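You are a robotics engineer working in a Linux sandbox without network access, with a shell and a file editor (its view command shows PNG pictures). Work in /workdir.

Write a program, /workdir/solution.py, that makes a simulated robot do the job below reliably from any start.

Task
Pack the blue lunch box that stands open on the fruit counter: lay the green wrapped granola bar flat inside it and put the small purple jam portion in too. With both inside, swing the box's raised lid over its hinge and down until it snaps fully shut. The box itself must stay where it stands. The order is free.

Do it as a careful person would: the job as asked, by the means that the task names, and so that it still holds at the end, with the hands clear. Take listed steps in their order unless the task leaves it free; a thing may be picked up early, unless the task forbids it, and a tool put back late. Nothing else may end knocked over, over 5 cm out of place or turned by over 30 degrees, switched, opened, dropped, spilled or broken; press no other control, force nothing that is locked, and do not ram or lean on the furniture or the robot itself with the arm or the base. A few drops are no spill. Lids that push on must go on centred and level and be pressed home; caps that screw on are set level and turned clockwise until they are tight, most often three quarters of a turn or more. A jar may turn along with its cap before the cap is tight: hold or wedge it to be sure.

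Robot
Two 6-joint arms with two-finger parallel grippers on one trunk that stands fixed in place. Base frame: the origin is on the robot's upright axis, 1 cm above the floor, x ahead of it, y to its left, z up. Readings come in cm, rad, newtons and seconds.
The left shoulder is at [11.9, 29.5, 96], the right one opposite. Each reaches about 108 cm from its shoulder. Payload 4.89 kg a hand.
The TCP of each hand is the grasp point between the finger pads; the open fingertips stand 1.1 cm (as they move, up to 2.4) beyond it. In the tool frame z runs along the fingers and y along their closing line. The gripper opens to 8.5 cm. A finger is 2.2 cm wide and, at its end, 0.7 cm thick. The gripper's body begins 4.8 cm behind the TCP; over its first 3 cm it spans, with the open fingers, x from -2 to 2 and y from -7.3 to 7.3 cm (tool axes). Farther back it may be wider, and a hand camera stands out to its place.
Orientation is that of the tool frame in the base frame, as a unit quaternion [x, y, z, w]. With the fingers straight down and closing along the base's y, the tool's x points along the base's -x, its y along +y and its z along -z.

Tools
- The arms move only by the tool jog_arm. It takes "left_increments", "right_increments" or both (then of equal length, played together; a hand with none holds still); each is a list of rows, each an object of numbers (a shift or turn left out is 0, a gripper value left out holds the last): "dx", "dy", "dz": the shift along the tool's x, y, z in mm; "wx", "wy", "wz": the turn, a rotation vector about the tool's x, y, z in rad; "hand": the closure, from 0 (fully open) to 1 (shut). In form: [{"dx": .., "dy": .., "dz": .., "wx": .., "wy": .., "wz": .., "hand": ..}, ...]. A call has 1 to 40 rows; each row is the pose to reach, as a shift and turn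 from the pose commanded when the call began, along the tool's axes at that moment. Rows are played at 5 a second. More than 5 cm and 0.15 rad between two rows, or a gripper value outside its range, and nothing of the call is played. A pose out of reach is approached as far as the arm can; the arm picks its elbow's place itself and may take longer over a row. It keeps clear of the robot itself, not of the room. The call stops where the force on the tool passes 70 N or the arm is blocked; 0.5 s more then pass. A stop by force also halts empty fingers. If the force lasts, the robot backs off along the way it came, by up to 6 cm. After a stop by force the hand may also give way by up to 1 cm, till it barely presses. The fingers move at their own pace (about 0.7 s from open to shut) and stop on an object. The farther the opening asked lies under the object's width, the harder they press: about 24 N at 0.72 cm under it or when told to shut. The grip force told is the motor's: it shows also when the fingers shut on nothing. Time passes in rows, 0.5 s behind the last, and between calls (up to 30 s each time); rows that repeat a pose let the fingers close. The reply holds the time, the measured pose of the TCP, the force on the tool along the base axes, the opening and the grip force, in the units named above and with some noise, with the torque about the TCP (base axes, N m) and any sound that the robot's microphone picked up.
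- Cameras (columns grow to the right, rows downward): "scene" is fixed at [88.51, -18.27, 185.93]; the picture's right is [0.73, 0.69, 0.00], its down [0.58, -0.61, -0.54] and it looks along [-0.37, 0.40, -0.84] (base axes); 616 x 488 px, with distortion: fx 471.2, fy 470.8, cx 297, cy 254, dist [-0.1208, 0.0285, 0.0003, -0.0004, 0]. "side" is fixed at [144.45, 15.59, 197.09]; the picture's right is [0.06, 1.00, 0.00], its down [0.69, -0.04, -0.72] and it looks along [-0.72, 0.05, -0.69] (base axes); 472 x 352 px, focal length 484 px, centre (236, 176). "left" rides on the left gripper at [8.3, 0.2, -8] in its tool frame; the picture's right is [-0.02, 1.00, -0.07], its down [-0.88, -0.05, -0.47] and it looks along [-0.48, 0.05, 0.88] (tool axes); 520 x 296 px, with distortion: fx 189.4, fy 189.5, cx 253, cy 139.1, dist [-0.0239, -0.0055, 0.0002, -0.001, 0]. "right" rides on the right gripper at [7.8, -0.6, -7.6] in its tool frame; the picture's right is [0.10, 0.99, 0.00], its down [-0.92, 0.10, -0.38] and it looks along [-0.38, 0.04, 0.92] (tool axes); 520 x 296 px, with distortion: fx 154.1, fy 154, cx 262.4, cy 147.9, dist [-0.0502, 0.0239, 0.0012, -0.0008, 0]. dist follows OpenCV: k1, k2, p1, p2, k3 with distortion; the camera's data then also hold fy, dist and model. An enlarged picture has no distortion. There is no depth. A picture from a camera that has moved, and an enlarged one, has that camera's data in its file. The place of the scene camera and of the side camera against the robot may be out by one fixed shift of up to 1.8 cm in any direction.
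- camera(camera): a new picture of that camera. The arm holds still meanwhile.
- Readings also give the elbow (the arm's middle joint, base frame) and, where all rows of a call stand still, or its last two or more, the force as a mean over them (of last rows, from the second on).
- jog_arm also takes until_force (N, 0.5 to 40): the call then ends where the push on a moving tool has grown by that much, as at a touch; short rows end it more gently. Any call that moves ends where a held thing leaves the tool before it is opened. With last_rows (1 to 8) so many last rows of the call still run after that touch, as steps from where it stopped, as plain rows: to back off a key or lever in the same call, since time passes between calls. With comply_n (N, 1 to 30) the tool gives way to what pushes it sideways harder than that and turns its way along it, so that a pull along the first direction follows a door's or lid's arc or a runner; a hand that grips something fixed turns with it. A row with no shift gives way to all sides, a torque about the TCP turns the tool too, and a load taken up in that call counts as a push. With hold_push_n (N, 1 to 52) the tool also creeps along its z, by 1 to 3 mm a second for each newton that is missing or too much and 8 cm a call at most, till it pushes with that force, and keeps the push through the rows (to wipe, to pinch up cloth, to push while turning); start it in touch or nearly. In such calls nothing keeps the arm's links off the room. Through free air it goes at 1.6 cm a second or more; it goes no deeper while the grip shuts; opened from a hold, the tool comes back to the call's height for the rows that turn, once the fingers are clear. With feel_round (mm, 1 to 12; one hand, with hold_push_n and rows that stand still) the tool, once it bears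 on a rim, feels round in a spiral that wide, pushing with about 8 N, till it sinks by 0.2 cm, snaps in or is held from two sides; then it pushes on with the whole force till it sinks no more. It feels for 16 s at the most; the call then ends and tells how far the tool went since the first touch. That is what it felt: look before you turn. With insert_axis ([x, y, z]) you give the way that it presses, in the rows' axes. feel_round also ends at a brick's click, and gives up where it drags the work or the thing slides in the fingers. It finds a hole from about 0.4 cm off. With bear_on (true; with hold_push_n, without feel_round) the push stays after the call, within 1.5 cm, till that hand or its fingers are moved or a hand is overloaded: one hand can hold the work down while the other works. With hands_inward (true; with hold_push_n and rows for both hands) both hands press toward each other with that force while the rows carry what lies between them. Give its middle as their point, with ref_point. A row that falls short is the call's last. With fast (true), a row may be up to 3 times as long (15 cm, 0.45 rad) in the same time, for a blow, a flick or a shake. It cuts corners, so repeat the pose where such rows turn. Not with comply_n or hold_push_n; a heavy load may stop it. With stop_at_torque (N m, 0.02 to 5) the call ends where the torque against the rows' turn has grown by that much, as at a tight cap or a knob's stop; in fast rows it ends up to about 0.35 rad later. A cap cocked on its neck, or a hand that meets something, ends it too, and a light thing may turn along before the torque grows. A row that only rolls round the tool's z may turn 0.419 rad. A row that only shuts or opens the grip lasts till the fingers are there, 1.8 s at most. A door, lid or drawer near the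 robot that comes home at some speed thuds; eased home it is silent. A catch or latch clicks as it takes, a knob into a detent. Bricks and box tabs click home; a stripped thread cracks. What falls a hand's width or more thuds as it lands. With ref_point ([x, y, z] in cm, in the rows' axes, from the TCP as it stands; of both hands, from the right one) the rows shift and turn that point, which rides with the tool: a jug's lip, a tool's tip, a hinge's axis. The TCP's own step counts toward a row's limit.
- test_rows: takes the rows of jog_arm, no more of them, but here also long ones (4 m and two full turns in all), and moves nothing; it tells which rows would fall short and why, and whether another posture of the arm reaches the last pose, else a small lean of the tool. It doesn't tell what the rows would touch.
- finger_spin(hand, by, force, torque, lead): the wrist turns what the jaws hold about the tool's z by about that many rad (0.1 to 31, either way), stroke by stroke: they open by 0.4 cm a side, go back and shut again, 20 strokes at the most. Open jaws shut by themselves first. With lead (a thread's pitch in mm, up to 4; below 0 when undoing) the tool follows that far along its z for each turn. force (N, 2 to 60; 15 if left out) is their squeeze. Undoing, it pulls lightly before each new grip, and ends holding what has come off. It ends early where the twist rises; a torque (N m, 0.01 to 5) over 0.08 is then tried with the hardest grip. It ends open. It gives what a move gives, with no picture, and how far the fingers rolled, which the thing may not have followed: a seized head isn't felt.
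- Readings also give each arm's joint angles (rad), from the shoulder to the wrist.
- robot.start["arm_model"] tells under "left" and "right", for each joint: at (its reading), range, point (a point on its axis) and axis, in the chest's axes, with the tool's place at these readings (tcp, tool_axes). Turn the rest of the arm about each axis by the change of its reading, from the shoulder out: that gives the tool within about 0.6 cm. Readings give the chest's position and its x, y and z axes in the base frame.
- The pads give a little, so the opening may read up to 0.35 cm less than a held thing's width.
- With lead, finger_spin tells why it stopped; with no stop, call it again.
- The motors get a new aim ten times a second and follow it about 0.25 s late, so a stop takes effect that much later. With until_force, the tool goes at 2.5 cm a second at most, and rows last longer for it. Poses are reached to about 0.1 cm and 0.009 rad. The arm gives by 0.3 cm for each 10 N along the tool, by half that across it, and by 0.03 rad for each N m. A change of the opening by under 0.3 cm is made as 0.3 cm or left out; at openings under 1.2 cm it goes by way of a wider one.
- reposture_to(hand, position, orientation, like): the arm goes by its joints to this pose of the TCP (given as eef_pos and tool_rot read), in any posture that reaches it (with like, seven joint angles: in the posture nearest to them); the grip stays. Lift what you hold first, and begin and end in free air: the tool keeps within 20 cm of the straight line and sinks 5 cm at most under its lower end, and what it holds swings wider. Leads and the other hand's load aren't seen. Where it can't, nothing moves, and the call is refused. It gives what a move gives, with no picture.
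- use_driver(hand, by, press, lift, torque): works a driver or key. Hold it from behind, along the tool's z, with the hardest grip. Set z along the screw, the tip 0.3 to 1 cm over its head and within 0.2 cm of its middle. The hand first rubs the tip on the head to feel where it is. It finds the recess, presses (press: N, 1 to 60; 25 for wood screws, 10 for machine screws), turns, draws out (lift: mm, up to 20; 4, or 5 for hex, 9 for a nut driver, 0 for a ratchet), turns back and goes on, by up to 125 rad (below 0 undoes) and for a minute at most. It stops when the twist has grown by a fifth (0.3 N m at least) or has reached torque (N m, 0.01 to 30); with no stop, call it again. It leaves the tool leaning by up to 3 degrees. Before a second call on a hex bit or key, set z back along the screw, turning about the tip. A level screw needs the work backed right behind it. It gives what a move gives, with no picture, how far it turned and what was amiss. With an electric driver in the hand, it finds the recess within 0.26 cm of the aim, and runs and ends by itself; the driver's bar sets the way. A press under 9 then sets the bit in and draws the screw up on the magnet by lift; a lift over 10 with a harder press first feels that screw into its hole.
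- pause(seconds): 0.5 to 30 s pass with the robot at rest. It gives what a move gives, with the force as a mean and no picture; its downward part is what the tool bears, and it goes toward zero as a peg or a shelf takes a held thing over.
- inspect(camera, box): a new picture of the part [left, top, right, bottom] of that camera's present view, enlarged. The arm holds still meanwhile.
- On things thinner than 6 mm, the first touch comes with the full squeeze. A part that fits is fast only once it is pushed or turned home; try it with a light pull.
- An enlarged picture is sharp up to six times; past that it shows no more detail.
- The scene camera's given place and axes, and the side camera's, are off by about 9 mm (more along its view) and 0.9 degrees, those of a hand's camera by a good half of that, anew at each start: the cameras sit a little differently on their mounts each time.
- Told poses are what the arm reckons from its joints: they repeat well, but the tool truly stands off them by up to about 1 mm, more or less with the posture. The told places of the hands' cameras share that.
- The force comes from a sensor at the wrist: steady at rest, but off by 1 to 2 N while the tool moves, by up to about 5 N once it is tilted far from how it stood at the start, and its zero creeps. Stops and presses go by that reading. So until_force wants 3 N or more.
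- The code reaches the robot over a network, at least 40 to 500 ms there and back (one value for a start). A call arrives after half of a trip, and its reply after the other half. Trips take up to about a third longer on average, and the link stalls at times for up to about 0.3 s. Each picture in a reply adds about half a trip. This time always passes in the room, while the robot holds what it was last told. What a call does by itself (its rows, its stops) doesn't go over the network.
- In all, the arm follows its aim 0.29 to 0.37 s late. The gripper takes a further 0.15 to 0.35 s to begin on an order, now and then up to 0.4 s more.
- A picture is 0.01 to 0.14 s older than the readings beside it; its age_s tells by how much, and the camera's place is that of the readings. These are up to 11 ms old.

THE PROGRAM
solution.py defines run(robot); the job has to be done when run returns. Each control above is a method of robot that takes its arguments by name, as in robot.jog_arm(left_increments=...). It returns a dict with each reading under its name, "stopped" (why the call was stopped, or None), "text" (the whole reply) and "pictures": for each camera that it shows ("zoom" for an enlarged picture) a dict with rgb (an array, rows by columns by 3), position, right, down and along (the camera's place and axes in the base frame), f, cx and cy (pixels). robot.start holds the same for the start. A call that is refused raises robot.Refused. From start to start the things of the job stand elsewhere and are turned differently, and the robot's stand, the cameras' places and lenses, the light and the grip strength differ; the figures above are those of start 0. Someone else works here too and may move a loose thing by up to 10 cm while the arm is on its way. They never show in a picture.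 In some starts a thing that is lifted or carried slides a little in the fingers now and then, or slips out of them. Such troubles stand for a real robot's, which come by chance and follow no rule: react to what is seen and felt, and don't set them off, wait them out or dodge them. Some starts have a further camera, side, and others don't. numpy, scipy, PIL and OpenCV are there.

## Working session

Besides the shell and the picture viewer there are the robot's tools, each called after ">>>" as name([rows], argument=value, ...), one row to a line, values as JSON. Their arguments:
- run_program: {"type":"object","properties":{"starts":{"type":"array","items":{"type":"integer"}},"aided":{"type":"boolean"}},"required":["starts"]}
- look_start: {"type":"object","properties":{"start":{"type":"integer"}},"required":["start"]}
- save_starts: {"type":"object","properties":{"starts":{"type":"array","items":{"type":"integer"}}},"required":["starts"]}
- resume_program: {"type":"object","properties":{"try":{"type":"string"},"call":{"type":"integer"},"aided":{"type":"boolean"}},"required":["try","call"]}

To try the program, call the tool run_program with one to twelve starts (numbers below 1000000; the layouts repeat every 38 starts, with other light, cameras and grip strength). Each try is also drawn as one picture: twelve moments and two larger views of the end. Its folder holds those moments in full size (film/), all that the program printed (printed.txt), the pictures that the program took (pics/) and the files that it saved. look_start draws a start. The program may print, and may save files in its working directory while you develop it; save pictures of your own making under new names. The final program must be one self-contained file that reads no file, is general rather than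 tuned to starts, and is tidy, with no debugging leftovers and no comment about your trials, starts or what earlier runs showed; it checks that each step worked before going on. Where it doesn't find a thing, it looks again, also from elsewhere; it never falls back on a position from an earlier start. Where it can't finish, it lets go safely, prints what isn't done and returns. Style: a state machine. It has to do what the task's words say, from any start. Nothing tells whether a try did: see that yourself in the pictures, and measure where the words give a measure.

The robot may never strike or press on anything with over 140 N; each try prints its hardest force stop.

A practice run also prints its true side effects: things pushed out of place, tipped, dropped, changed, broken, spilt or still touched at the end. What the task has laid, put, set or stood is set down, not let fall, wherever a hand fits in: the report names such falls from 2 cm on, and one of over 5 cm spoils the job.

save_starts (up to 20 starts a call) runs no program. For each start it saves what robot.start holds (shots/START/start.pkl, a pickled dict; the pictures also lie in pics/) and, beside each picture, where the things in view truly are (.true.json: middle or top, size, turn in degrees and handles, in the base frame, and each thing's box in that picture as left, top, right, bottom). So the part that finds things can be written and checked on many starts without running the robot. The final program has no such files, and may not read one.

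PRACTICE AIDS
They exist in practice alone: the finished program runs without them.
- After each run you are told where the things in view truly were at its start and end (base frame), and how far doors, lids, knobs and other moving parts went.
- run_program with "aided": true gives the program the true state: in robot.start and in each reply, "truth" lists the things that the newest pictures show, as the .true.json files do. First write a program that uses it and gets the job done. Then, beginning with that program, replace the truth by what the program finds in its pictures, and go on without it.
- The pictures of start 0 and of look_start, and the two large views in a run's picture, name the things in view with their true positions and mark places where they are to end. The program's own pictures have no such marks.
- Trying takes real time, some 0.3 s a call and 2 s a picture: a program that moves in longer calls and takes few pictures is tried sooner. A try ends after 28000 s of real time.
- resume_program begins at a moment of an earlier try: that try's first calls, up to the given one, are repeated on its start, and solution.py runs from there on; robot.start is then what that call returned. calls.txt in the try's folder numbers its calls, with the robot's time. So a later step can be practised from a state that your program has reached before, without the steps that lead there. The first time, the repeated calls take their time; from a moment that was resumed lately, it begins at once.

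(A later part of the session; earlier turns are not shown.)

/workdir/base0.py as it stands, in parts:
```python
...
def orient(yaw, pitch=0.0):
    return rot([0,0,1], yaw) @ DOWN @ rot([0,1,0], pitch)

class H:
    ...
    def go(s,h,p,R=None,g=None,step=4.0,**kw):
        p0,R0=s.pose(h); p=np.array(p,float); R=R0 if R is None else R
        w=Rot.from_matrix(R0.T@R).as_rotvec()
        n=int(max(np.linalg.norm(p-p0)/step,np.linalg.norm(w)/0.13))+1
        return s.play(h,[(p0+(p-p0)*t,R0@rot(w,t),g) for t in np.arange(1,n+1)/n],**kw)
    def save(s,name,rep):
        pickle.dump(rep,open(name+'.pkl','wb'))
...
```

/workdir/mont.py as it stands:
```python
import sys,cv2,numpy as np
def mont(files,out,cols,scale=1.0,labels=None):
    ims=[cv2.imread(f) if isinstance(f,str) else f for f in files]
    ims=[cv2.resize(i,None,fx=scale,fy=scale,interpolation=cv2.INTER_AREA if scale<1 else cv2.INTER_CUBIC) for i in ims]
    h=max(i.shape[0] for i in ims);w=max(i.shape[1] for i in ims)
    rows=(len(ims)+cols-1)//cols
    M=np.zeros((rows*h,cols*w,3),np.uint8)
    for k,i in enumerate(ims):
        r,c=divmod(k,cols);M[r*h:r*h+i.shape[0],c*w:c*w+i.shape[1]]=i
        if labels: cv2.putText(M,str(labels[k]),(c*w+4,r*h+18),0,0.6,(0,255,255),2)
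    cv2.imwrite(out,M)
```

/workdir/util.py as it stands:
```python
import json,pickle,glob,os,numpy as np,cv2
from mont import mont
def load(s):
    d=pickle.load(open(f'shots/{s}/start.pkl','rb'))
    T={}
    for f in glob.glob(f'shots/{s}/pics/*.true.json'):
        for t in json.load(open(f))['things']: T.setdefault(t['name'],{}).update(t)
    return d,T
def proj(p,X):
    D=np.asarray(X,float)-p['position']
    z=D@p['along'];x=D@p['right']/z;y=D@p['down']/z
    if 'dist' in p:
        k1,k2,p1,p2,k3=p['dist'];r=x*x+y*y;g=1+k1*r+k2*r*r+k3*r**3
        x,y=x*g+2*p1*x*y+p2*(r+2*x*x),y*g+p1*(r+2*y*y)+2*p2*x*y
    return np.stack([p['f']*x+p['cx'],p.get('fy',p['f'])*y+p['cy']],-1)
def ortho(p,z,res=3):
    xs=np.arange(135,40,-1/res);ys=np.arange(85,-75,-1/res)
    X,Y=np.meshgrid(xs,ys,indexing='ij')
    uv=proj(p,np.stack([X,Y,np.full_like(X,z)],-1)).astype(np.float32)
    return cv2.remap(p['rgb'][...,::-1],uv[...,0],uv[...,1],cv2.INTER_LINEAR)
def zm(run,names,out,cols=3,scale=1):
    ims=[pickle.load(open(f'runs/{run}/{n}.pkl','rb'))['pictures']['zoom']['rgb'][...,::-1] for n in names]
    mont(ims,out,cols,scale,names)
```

View /workdir/v/a.png

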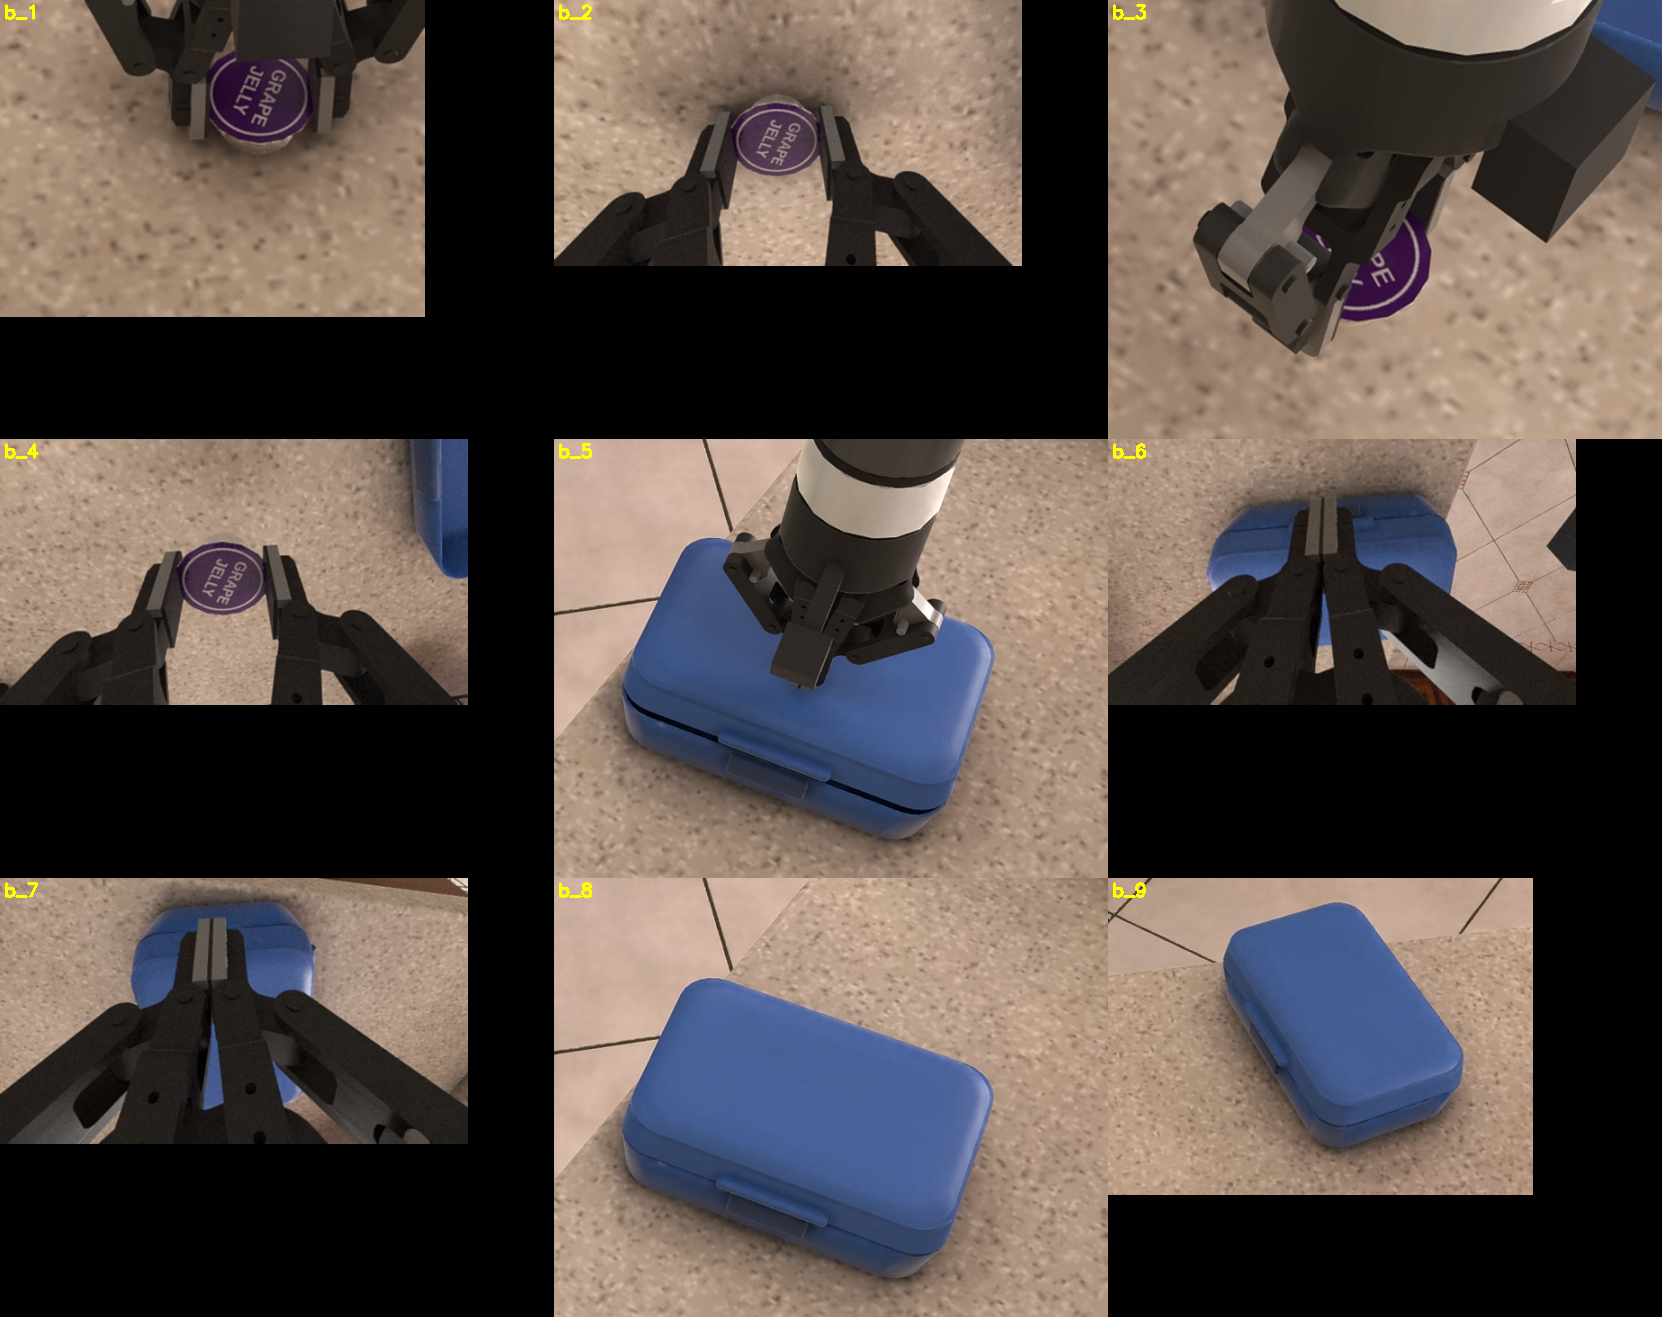

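```bash
cd /workdir && python3 -c "
from util import *
mont(['shots/17/pics/000_scene.png','shots/3/pics/000_scene.png','shots/12/pics/000_scene.png','shots/28/pics/000_side.png','shots/17/pics/000_right.png','shots/32/pics/000_right.png'],'v/a.png',3,1,[17,3,12,28,17,32])"
```

```text
(no output)
```

View /workdir/v/a.png

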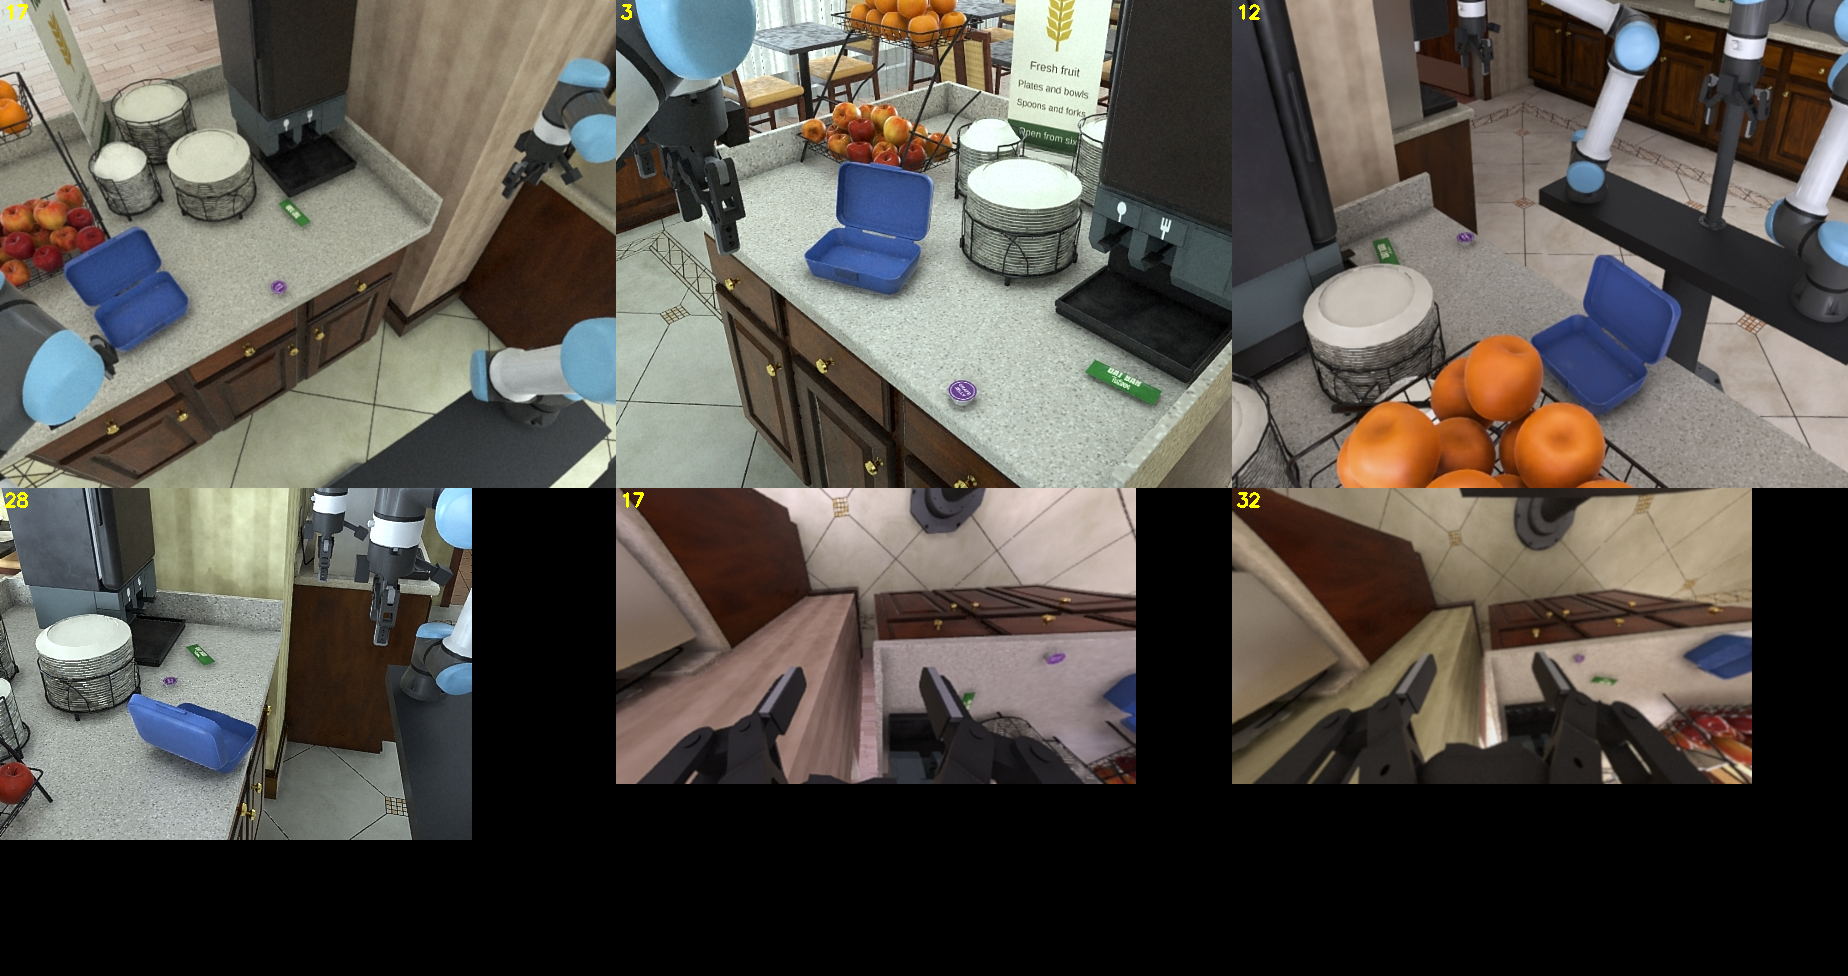

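```bash
cd /workdir && cat base0.py > solution.py; cat >> solution.py <<'E'
def run(robot):
    h=H(robot)
    P={'right':[(44,-36,126,0,20),(46,-20,126,-25,20),(58,-10,122,-60,15),(60,-5,120,0,5),(58,-8,120,60,10)],
       'left':[(46,50,126,0,20),(58,42,121,0,5),(64,45,121,-60,10),(58,18,121,0,5),(60,10,121,60,15)]}
    h.go('left',[34,45,126]); h.go('right',[36,-35,126])
    out=[]
    for a in ('right','left'):
        c=robot.start['pictures'][a]
        k=min(1,c['f']/200)
        box=[int(max(0,c['cx']-260*k)),int(max(0,c['cy']-148*k)),int(min(520,c['cx']+260*k)),int(min(296,c['cy']+148*k))]
        for x,y,z,ps,le in P[a]:
            h.go(a,[x,y,z],orient(np.radians(ps),-np.radians(le)))
            r=robot.inspect(camera=a,box=box); r['arm']=a; out.append(r)
        h.go(a,[36,-35,126] if a=='right' else [34,45,126],orient(0))
    h.save('survey',dict(start=robot.start,views=out))
E
```

```text
(no output)
```

>>> run_program(starts=[0,2,3,4,8,11,18,19,25,28,30,36], aided=true)

```text
start 0: the program ran to its end; ended at 30 s after 24 calls; force stops 0; side effects: none; picture: runs/005_start0/film.png
truly, at the start (base frame, cm): granola bar middle [73.3, -6.9, 93.3], turned -51.0 degrees; lunch box top [65.3, 45.0, 92.9], turned 17.0 degrees; jam portion middle [70.3, 25.6, 93.4], turned -27.0 degrees; lunch box lid middle [62.0, 55.6, 103.5], turned to 105.0 degrees (shut 0.0, open 105.0)
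truly, at the end (base frame, cm): granola bar middle [73.3, -6.9, 93.3], turned -51.0 degrees; lunch box top [65.3, 45.0, 92.9], turned 17.0 degrees; jam portion middle [70.3, 25.6, 93.4], turned -27.0 degrees; lunch box lid middle [62.0, 55.6, 103.5], turned to 105.0 degrees (shut 0.0, open 105.0)
truly, parts that move: lunch box lid turns from 0 (shut) to 105 (open) degrees: 105 at the start, 105 to 105 on the way, 105 at the end; spoon lever slides from 0 (shut) to 18 (open) mm: -0 at the start, -0 to -0 on the way, -0 at the end

start 2: the program ran to its end; ended at 38 s after 24 calls; force stops 0; side effects: none; picture: runs/005_start2/film.png
truly, at the start (base frame, cm): granola bar middle [84.0, -25.1, 95.2], turned -86.0 degrees; lunch box top [69.7, 27.9, 94.7], turned 105.0 degrees; jam portion middle [74.3, -9.6, 95.2], turned 34.0 degrees; lunch box lid middle [58.9, 25.1, 105.3], turned to 105.0 degrees (shut 0.0, open 105.0)
truly, at the end (base frame, cm): granola bar middle [84.0, -25.1, 95.2], turned -86.0 degrees; lunch box top [69.7, 27.9, 94.7], turned 105.0 degrees; jam portion middle [74.3, -9.6, 95.2], turned 34.0 degrees; lunch box lid middle [58.9, 25.1, 105.3], turned to 105.0 degrees (shut 0.0, open 105.0)
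truly, parts that move: lunch box lid turns from 0 (shut) to 105 (open) degrees: 105 at the start, 105 to 105 on the way, 105 at the end

start 3: the program ran to its end; ended at 36 s after 24 calls; force stops 0; side effects: none; picture: runs/005_start3/film.png
truly, at the start (base frame, cm): granola bar middle [86.6, -42.3, 93.6], turned -81.0 degrees; lunch box top [75.2, 13.1, 93.2], turned -64.0 degrees; jam portion middle [64.9, -26.9, 93.7], turned -99.0 degrees; lunch box lid middle [85.7, 18.2, 104.3], turned to 105.0 degrees (shut 0.0, open 105.0)
truly, at the end (base frame, cm): granola bar middle [86.6, -42.3, 93.6], turned -81.0 degrees; lunch box top [75.2, 13.1, 93.2], turned -64.0 degrees; jam portion middle [64.9, -26.9, 93.7], turned -99.0 degrees; lunch box lid middle [85.7, 18.2, 104.3], turned to 105.0 degrees (shut 0.0, open 105.0)
truly, parts that move: lunch box lid turns from 0 (shut) to 105 (open) degrees: 105 at the start, 105 to 105 on the way, 105 at the end

start 4: the program ran to its end; ended at 38 s after 24 calls; force stops 0; side effects: none; picture: runs/005_start4/film.png
truly, at the start (base frame, cm): granola bar middle [83.8, -2.1, 94.4], turned -88.0 degrees; lunch box top [80.1, 17.4, 94.0], turned 95.0 degrees; jam portion middle [64.4, -22.2, 94.5], turned 84.0 degrees; lunch box lid middle [68.1, 16.3, 105.4], turned to 105.0 degrees (shut 0.0, open 105.0)
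truly, at the end (base frame, cm): granola bar middle [83.8, -2.1, 94.4], turned -88.0 degrees; lunch box top [80.1, 17.4, 94.0], turned 95.0 degrees; jam portion middle [64.4, -22.2, 94.5], turned 84.0 degrees; lunch box lid middle [68.1, 16.3, 105.4], turned to 105.0 degrees (shut 0.0, open 105.0)
truly, parts that move: lunch box lid turns from 0 (shut) to 105 (open) degrees: 105 at the start, 105 to 105 on the way, 105 at the end

start 8: the program ran to its end; ended at 37 s after 24 calls; force stops 0; side effects: none; picture: runs/005_start8/film.png
truly, at the start (base frame, cm): granola bar middle [70.3, -12.3, 94.4], turned -34.0 degrees; lunch box top [76.1, 12.9, 94.0], turned 38.0 degrees; jam portion middle [57.5, -24.5, 94.4], turned -97.0 degrees; lunch box lid middle [69.7, 21.1, 103.9], turned to 105.0 degrees (shut 0.0, open 105.0)
truly, at the end (base frame, cm): granola bar middle [70.3, -12.3, 94.4], turned -34.0 degrees; lunch box top [76.1, 12.9, 94.0], turned 38.0 degrees; jam portion middle [57.5, -24.5, 94.4], turned -97.0 degrees; lunch box lid middle [69.7, 21.1, 103.9], turned to 105.0 degrees (shut 0.0, open 105.0)
truly, parts that move: lunch box lid turns from 0 (shut) to 105 (open) degrees: 105 at the start, 105 to 105 on the way, 105 at the end

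start 11: the program ran to its end; ended at 41 s after 24 calls; force stops 0; side effects: none; picture: runs/005_start11/film.png
truly, at the start (base frame, cm): granola bar middle [77.6, -30.9, 94.8], turned -28.0 degrees; lunch box top [81.8, 23.2, 94.4], turned 68.0 degrees; jam portion middle [74.8, -0.8, 94.9], turned -3.0 degrees; lunch box lid middle [71.8, 27.2, 104.6], turned to 105.0 degrees (shut 0.0, open 105.0); lunch box middle [81.8, 23.2, 96.1], turned 68.0 degrees
truly, at the end (base frame, cm): granola bar middle [77.6, -30.9, 94.8], turned -28.0 degrees; lunch box top [81.8, 23.2, 94.4], turned 68.0 degrees; jam portion middle [74.8, -0.8, 94.9], turned -3.0 degrees; lunch box lid middle [71.8, 27.2, 104.6], turned to 105.0 degrees (shut 0.0, open 105.0)
truly, parts that move: lunch box lid turns from 0 (shut) to 105 (open) degrees: 105 at the start, 105 to 105 on the way, 105 at the end

start 18: the program ran to its end; ended at 34 s after 24 calls; force stops 0; side effects: none; picture: runs/005_start18/film.png
truly, at the start (base frame, cm): granola bar middle [83.7, -41.3, 95.2], turned -141.0 degrees; lunch box top [71.3, 32.2, 94.8], turned 76.0 degrees; jam portion middle [67.1, 13.3, 95.3], turned -122.0 degrees; lunch box lid middle [60.5, 35.0, 105.3], turned to 105.0 degrees (shut 0.0, open 105.0); lunch box middle [71.3, 32.2, 96.5], turned 76.0 degrees
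truly, at the end (base frame, cm): granola bar middle [83.7, -41.3, 95.2], turned -141.0 degrees; lunch box top [71.3, 32.2, 94.8], turned 76.0 degrees; jam portion middle [67.1, 13.3, 95.3], turned -122.0 degrees; lunch box lid middle [60.5, 35.0, 105.3], turned to 105.0 degrees (shut 0.0, open 105.0)
truly, parts that move: lunch box lid turns from 0 (shut) to 105 (open) degrees: 105 at the start, 105 to 105 on the way, 105 at the end

start 19: the program ran to its end; ended at 34 s after 24 calls; force stops 0; side effects: none; picture: runs/005_start19/film.png
truly, at the start (base frame, cm): granola bar middle [72.6, -27.5, 94.3], turned 121.0 degrees; lunch box top [81.0, 19.3, 93.9], turned 84.0 degrees; jam portion middle [76.1, -9.2, 94.2], turned 68.0 degrees; lunch box lid middle [69.8, 20.5, 104.5], turned to 105.0 degrees (shut 0.0, open 105.0)
truly, at the end (base frame, cm): granola bar middle [72.6, -27.5, 94.3], turned 121.0 degrees; lunch box top [81.0, 19.3, 93.9], turned 84.0 degrees; jam portion middle [76.1, -9.2, 94.2], turned 68.0 degrees; lunch box lid middle [69.8, 20.5, 104.5], turned to 105.0 degrees (shut 0.0, open 105.0)
truly, parts that move: lunch box lid turns from 0 (shut) to 105 (open) degrees: 105 at the start, 105 to 105 on the way, 105 at the end

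start 25: the program ran to its end; ended at 39 s after 24 calls; force stops 0; side effects: none; picture: runs/005_start25/film.png
truly, at the start (base frame, cm): granola bar middle [73.0, -3.7, 94.5], turned 175.0 degrees; lunch box top [71.5, 50.5, 94.0], turned 169.0 degrees; jam portion middle [69.1, 8.8, 94.5], turned -148.0 degrees; lunch box lid middle [69.2, 39.0, 105.0], turned to 105.0 degrees (shut 0.0, open 105.0)
truly, at the end (base frame, cm): granola bar middle [73.0, -3.7, 94.5], turned 175.0 degrees; lunch box top [71.5, 50.5, 94.0], turned 169.0 degrees; jam portion middle [69.1, 8.8, 94.5], turned -148.0 degrees; lunch box lid middle [69.2, 39.0, 105.0], turned to 105.0 degrees (shut 0.0, open 105.0)
truly, parts that move: lunch box lid turns from 0 (shut) to 105 (open) degrees: 105 at the start, 105 to 105 on the way, 105 at the end; spoon lever slides from 0 (shut) to 18 (open) mm: -0 at the start, -0 to -0 on the way, -0 at the end

start 28: the program ran to its end; ended at 37 s after 24 calls; force stops 0; side effects: none; picture: runs/005_start28/film.png
truly, at the start (base frame, cm): granola bar middle [77.3, -26.3, 95.1], turned 129.0 degrees; lunch box top [66.9, 12.8, 94.7], turned -19.0 degrees; jam portion middle [81.9, -9.6, 95.1], turned -69.0 degrees; lunch box lid middle [70.7, 23.8, 105.7], turned to 105.0 degrees (shut 0.0, open 105.0)
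truly, at the end (base frame, cm): granola bar middle [77.3, -26.3, 95.1], turned 129.0 degrees; lunch box top [66.9, 12.8, 94.7], turned -19.0 degrees; jam portion middle [81.9, -9.6, 95.1], turned -69.0 degrees; lunch box lid middle [70.7, 23.8, 105.7], turned to 105.0 degrees (shut 0.0, open 105.0)
truly, parts that move: lunch box lid turns from 0 (shut) to 105 (open) degrees: 105 at the start, 105 to 105 on the way, 105 at the end; spoon lever slides from 0 (shut) to 18 (open) mm: -0 at the start, -0 to -0 on the way, -0 at the end; fork lever slides from 0 (shut) to 18 (open) mm: -0 at the start, -0 to -0 on the way, -0 at the end

start 30: the program ran to its end; ended at 37 s after 24 calls; force stops 0; side effects: none; picture: runs/005_start30/film.png
truly, at the start (base frame, cm): granola bar middle [97.4, 5.2, 94.7], turned -51.0 degrees; lunch box top [77.2, 17.0, 94.3], turned 66.0 degrees; jam portion middle [88.9, -20.2, 94.7], turned -97.0 degrees; lunch box lid middle [67.3, 21.4, 104.5], turned to 105.0 degrees (shut 0.0, open 105.0)
truly, at the end (base frame, cm): granola bar middle [97.4, 5.2, 94.7], turned -51.0 degrees; lunch box top [77.2, 17.0, 94.3], turned 66.0 degrees; jam portion middle [88.9, -20.2, 94.7], turned -97.0 degrees; lunch box lid middle [67.3, 21.4, 104.5], turned to 105.0 degrees (shut 0.0, open 105.0)
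truly, parts that move: lunch box lid turns from 0 (shut) to 105 (open) degrees: 105 at the start, 105 to 105 on the way, 105 at the end

start 36: the program ran to its end; ended at 44 s after 24 calls; force stops 0; side effects: none; picture: runs/005_start36/film.png
truly, at the start (base frame, cm): granola bar middle [63.5, -44.3, 93.7], turned -166.0 degrees; lunch box top [66.8, -1.3, 93.2], turned -174.0 degrees; jam portion middle [87.0, -15.3, 93.8], turned -73.0 degrees; lunch box lid middle [68.0, -12.3, 103.7], turned to 105.0 degrees (shut 0.0, open 105.0); lunch box middle [66.8, -1.3, 95.0], turned -174.0 degrees
truly, at the end (base frame, cm): granola bar middle [63.5, -44.3, 93.7], turned -166.0 degrees; lunch box top [66.8, -1.3, 93.2], turned -174.0 degrees; jam portion middle [87.0, -15.3, 93.8], turned -73.0 degrees; lunch box lid middle [68.0, -12.3, 103.7], turned to 105.0 degrees (shut 0.0, open 105.0)
truly, parts that move: lunch box lid turns from 0 (shut) to 105 (open) degrees: 105 at the start, 105 to 105 on the way, 105 at the end
```

```bash
cd /workdir; cat runs/005_*/printed.txt; python3 -c "
from util import *
ims=[];lab=[]
for s in [3,11,28]:
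    D=pickle.load(open(f'runs/005_start{s}/survey.pkl','rb'))
    for i,r in enumerate(D['views']):
        if i in (1,9): continue
        ims.append(r['pictures']['zoom']['rgb'][...,::-1]);lab.append(f'{s} {i} {r[\"pictures\"][\"zoom\"][\"f\"]}')
mont(ims,'v/a.png',4,0.95,lab)
for s in range(0,40,3):
    d,T=load(s)
    from scipy.spatial.transform import Rotation as Rot
    for a in ('left','right'):
        R=Rot.from_quat(d[a+'_tool_rot']).as_matrix();p=d['pictures'][a]
        print(a,(R.T@(p['position']-d[a+'_eef_pos'])).round(1),(R.T@p['along']).round(2),end=' ')
    print()
"
```

```text
left [ 8.3  0.2 -8.1] [-0.48  0.05  0.88] right [ 7.7 -0.6 -7.7] [-0.38  0.04  0.92] 
left [ 7.8 -0.2 -7.5] [-0.47  0.04  0.88] right [ 8.3 -0.2 -7.5] [-0.39  0.02  0.92] 
left [ 7.8 -0.3 -7.6] [-0.4  -0.05  0.91] right [ 8.1  0.4 -7.8] [-0.36  0.05  0.93] 
left [ 8.4 -0.5 -7.9] [-0.49 -0.04  0.87] right [ 7.3 -0.3 -7.3] [-0.47  0.02  0.88] 
left [ 8.2 -0.5 -8.1] [-0.41  0.01  0.91] right [ 8.3 -0.1 -7.7] [-0.45 -0.06  0.89] 
left [ 7.4 -0.1 -7.6] [-0.45  0.02  0.89] right [ 8.  -0.  -7.9] [-0.48 -0.03  0.88] 
left [ 7.5 -0.6 -7.8] [-0.38 -0.06  0.93] right [ 8.5  0.3 -8. ] [-0.5   0.04  0.86] 
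left [ 7.9 -0.5 -7.7] [-0.38  0.02  0.92] right [ 8.   0.6 -8.1] [-0.5  -0.02  0.86] 
left [ 8.2  0.4 -7.8] [-0.5   0.03  0.87] right [ 7.9  0.1 -7.9] [-0.43 -0.03  0.9 ] 
left [ 8.4  0.1 -7.7] [-0.43 -0.06  0.9 ] right [ 8.  -0.1 -7.8] [-0.46 -0.04  0.89] 
left [ 7.8 -0.2 -8. ] [-0.4   0.04  0.91] right [ 7.6  0.5 -7.6] [-0.39  0.07  0.92] 
left [ 7.8  0.1 -8. ] [-0.41 -0.06  0.91] right [ 8.   0.3 -7.9] [-0.45  0.03  0.89] 
left [ 7.9  0.2 -7.6] [-0.5  -0.05  0.86] right [ 7.9  0.3 -7.8] [-0.5   0.04  0.86] 
left [ 7.7  0.5 -8.1] [-0.5  -0.05  0.86] right [ 8.4  0.3 -7.7] [-0.43 -0.04  0.9 ] 
```

View /workdir/v/a.png

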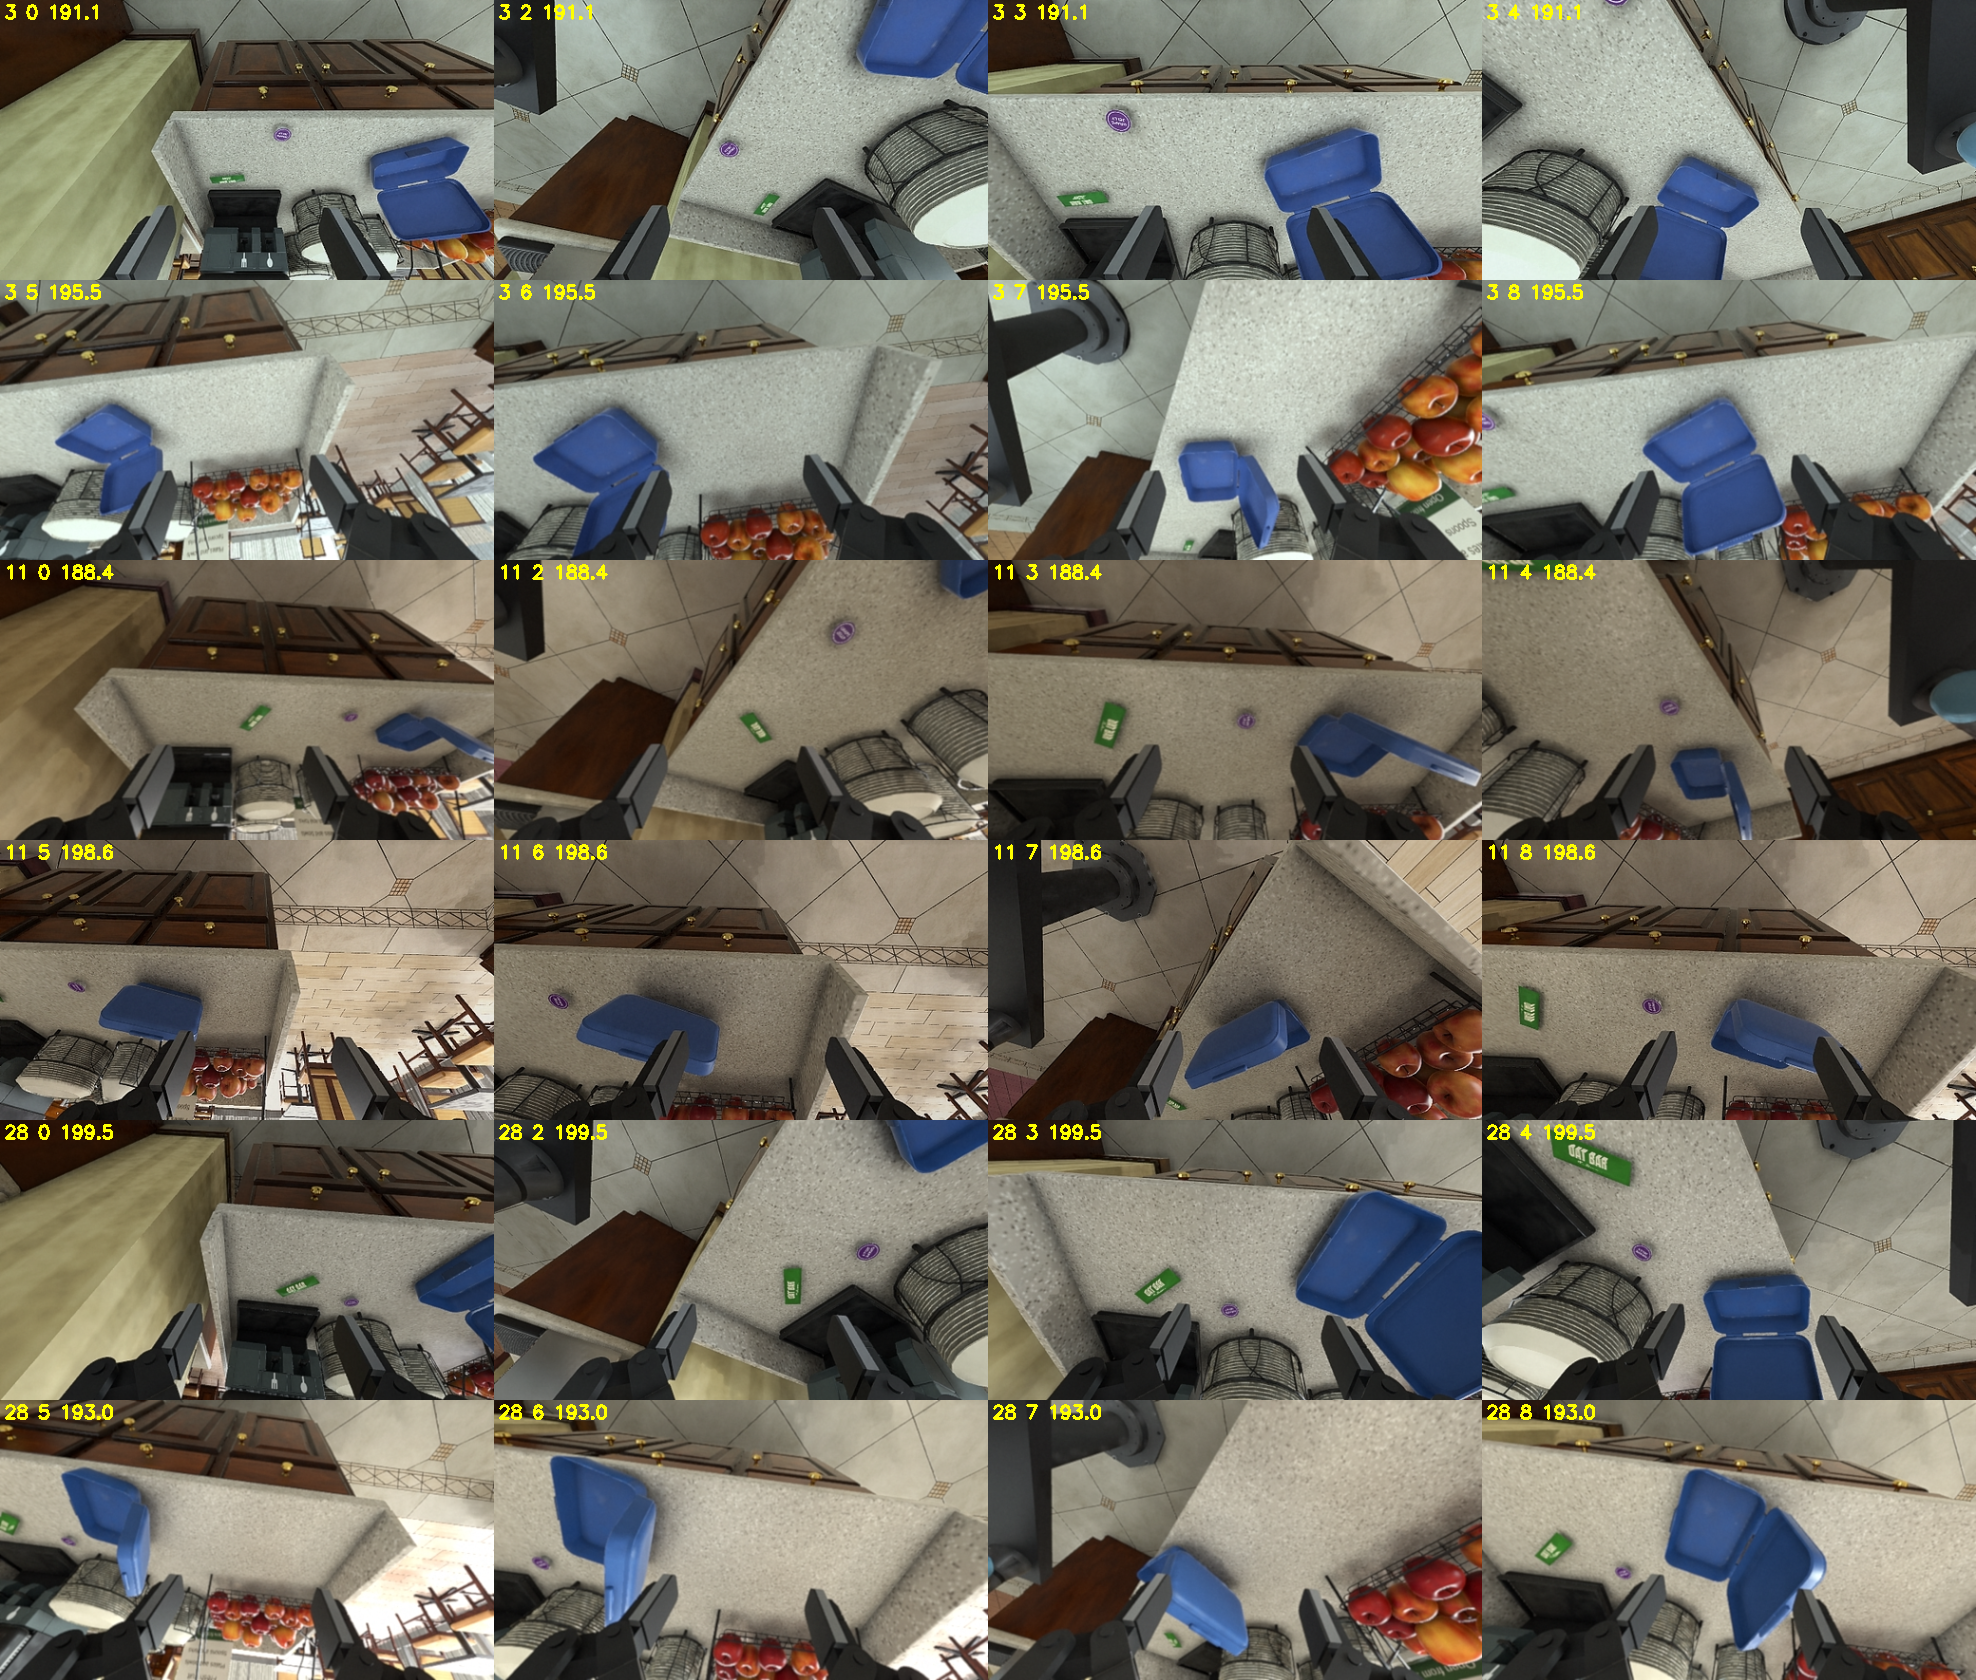

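```bash
cd /workdir && cat > cal_test.py <<'E'
from util import *
import itertools,time,sys
from scipy.spatial.transform import Rotation as Rot
from scipy.optimize import least_squares
CELL=0.25
GX,GY=np.meshgrid(np.arange(45,115,CELL),np.arange(-75,90,CELL),indexing='ij')
class V:
    def __init__(s,p,arm): s.p=p;s.arm=arm;s.R0=np.stack([p['right'],p['down'],p['along']],1);s.c0=p['position'];s.set(np.zeros(6));s.g=cv2.cvtColor(p['rgb'],cv2.COLOR_RGB2GRAY).astype(np.float32)
    def set(s,e): s.c=s.c0+s.R0@e[:3]; s.R=s.R0@Rot.from_rotvec(e[3:]).as_matrix()
    def proj(s,X):
        D=(X-s.c)@s.R; return D[...,:2]/np.maximum(D[...,2:],.1)*s.p['f']+[s.p['cx'],s.p['cy']]
    def back(s,uv,z):
        d=np.c_[(uv-[s.p['cx'],s.p['cy']])/s.p['f'],np.ones(len(uv))]@s.R.T
        return s.c+d*((z-s.c[2])/d[:,2:])
    def tex(s,z):
        X=np.stack([GX,GY,np.full_like(GX,z)],-1)
        uv=s.proj(X).astype(np.float32)
        g=cv2.remap(np.log(s.g+10),uv[...,0],uv[...,1],cv2.INTER_LINEAR,borderMode=cv2.BORDER_REPLICATE)
        ok=(uv>1).all(-1)&(uv<np.array(s.g.shape[::-1])-2).all(-1)
        ok&=(s.c[2]-z)/np.linalg.norm(X-s.c,axis=-1)>0.45
        b=cv2.GaussianBlur(g,(0,0),0.9)-cv2.GaussianBlur(g,(0,0),2.5)
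        sd=np.sqrt(cv2.GaussianBlur(b*b,(0,0),3))
        return (b/(sd+0.002)*ok).astype(np.float32),ok
def calib(vs,z=93.5):
    x=np.r_[np.zeros(12),z]
    for rad in (14,4):
        T=[v.tex(x[12]) for v in vs];M=[];n=14
        for i,j in itertools.combinations(range(len(vs)),2):
            A=[];B=[]
            for r in range(n+rad,GX.shape[0]-n-rad,20):
                for c in range(n+rad,GX.shape[1]-n-rad,20):
                    sl=np.s_[r-n:r+n+1,c-n:c+n+1]
                    if not(T[i][1][sl].all() and T[j][1][sl].all()): continue
                    S=cv2.matchTemplate(T[j][0][r-n-rad:r+n+rad+1,c-n-rad:c+n+rad+1],T[i][0][sl],cv2.TM_CCOEFF_NORMED)
                    a,b=np.unravel_index(S.argmax(),S.shape);pk=S[a,b]
                    if pk<0.4 or min(a,b)==0 or max(a,b)==2*rad: continue
                    S2=S.copy();S2[max(0,a-2):a+3,max(0,b-2):b+3]=0
                    if S2.max()>0.7*pk: continue
                    da=(S[a+1,b]-S[a-1,b])/(2*(2*pk-S[a+1,b]-S[a-1,b]));db=(S[a,b+1]-S[a,b-1])/(2*(2*pk-S[a,b+1]-S[a,b-1]))
                    A.append([GX[r,c],GY[r,c],x[12]]);B.append([GX[r,c]+(a+da-rad)*CELL,GY[r,c]+(b+db-rad)*CELL,x[12]])
            if A: M.append((i,j,vs[i].proj(np.array(A)),vs[j].proj(np.array(B))))
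        def res(x):
            for v in vs: v.set(x[:6] if v.arm=='left' else x[6:12])
            return np.r_[np.concatenate([(vs[i].back(a,x[12])-vs[j].back(b,x[12]))[:,:2].ravel() for i,j,a,b in M])/0.1,x[:12]/np.tile([.5]*3+[.01]*3,2)]
        sol=least_squares(res,x,loss='cauchy',x_scale=np.r_[np.tile([.5]*3+[.01]*3,2),1]);x=sol.x;r=res(x)
    return x,len(r)//2,np.median(np.abs(r))*0.1
def free(vs,z):
    T=[v.tex(z) for v in vs];best=np.zeros((2,)+GX.shape,np.float32)
    G=lambda a:cv2.GaussianBlur(a,(0,0),5)
    E=[G(t*t) for t,_ in T]
    for i,j in itertools.combinations(range(len(vs)),2):
        n=G(T[i][0]*T[j][0])/np.sqrt(E[i]*E[j]+0.01)*(T[i][1]&T[j][1])
        best=np.sort(np.concatenate([best,n[None]]),0)[1:]
    return best
def views(s):
    D=pickle.load(open(f'runs/005_start{s}/survey.pkl','rb'))
    return [V(r['pictures']['zoom'],r['arm']) for r in D['views']]
if __name__=='__main__':
    ims=[];ss=[0,2,3,4,8,11,18,19,25,28,30,36];C={}
    for s in ss:
        vs=views(s);d,T=load(s);t=time.time()
        x,n,m=calib(vs);C[s]=x
        print(s,n,round(m,3),'dz %.2f'%(x[12]-T['granola bar']['foot_top_z'][0]),x[:3].round(2),np.degrees(x[3:6]).round(2),x[6:9].round(2),np.degrees(x[9:12]).round(2),round(time.time()-t,1))
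        b=free(vs,x[12]);ims.append(cv2.applyColorMap((np.clip(b[1],0,1)*255).astype(np.uint8),cv2.COLORMAP_JET)[::-1,::-1])
    mont(ims,'v/a.png',3,0.9,ss);pickle.dump(C,open('cal.pkl','wb'))
E
python3 cal_test.py
```

```text
0 2480 0.036 dz -0.07 [ 0.69 -0.16 -0.8 ] [-0.25 -0.04  0.58] [ 0.09 -0.    0.24] [ 0.02  0.18 -0.36] 3.0
2 1618 0.023 dz 0.15 [-0.29 -0.18  1.06] [ 0.15 -0.14 -0.3 ] [ 0.43 -0.02 -0.26] [-0.05  0.52  0.31] 2.6
3 1680 0.023 dz 0.10 [ 0.4  -0.4  -0.52] [-0.19  0.06 -0.06] [-0.   -0.21  0.58] [-0.25  0.01 -0.54] 2.8
4 1780 0.047 dz 0.28 [-0.5   0.2   0.33] [-0.32  0.1  -0.37] [-0.22 -0.21  1.05] [ 0.04  0.19 -0.14] 2.8
8 1753 0.043 dz 0.18 [-0.01  0.17  0.  ] [ 0.35 -0.18  0.09] [ 0.35  0.1  -1.53] [-0.73 -0.42  0.1 ] 2.9
11 1839 0.028 dz 0.18 [-0.12 -0.06  0.19] [-0.08  0.46 -0.02] [-0.24  0.24  0.  ] [-0.34  0.27 -0.46] 2.7
18 1713 0.031 dz 0.13 [ 0.07 -0.23  1.55] [-0.19  0.42  0.18] [-0.28 -0.26  0.08] [-0.3  -0.07  0.29] 3.0
19 1711 0.03 dz 0.33 [ 0.11 -0.03  0.33] [-0.63  0.32 -0.22] [-0.03  0.3  -0.06] [ 0.29  0.13 -0.07] 3.9
25 1610 0.031 dz 0.25 [ 0.4   0.47 -1.13] [-0.39  0.41  0.05] [-0.39  0.33  1.21] [-0.45  0.32 -0.3 ] 2.6
28 1257 0.026 dz 0.08 [-0.12 -0.36 -0.62] [-0.38  0.37 -0.19] [ 0.13 -0.11 -0.75] [-0.25 -0.95 -0.13] 3.0
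30 1311 0.029 dz 0.06 [0.19 0.14 0.7 ] [ 0.41  0.29 -0.18] [-0.44  0.37 -0.29] [-0.03 -0.35  0.83] 3.9
36 1723 0.033 dz 0.17 [-0.09  0.17 -0.61] [ 0.07 -0.42 -0.01] [0.2  0.65 0.13] [-0.87 -0.33 -0.15] 3.5
```

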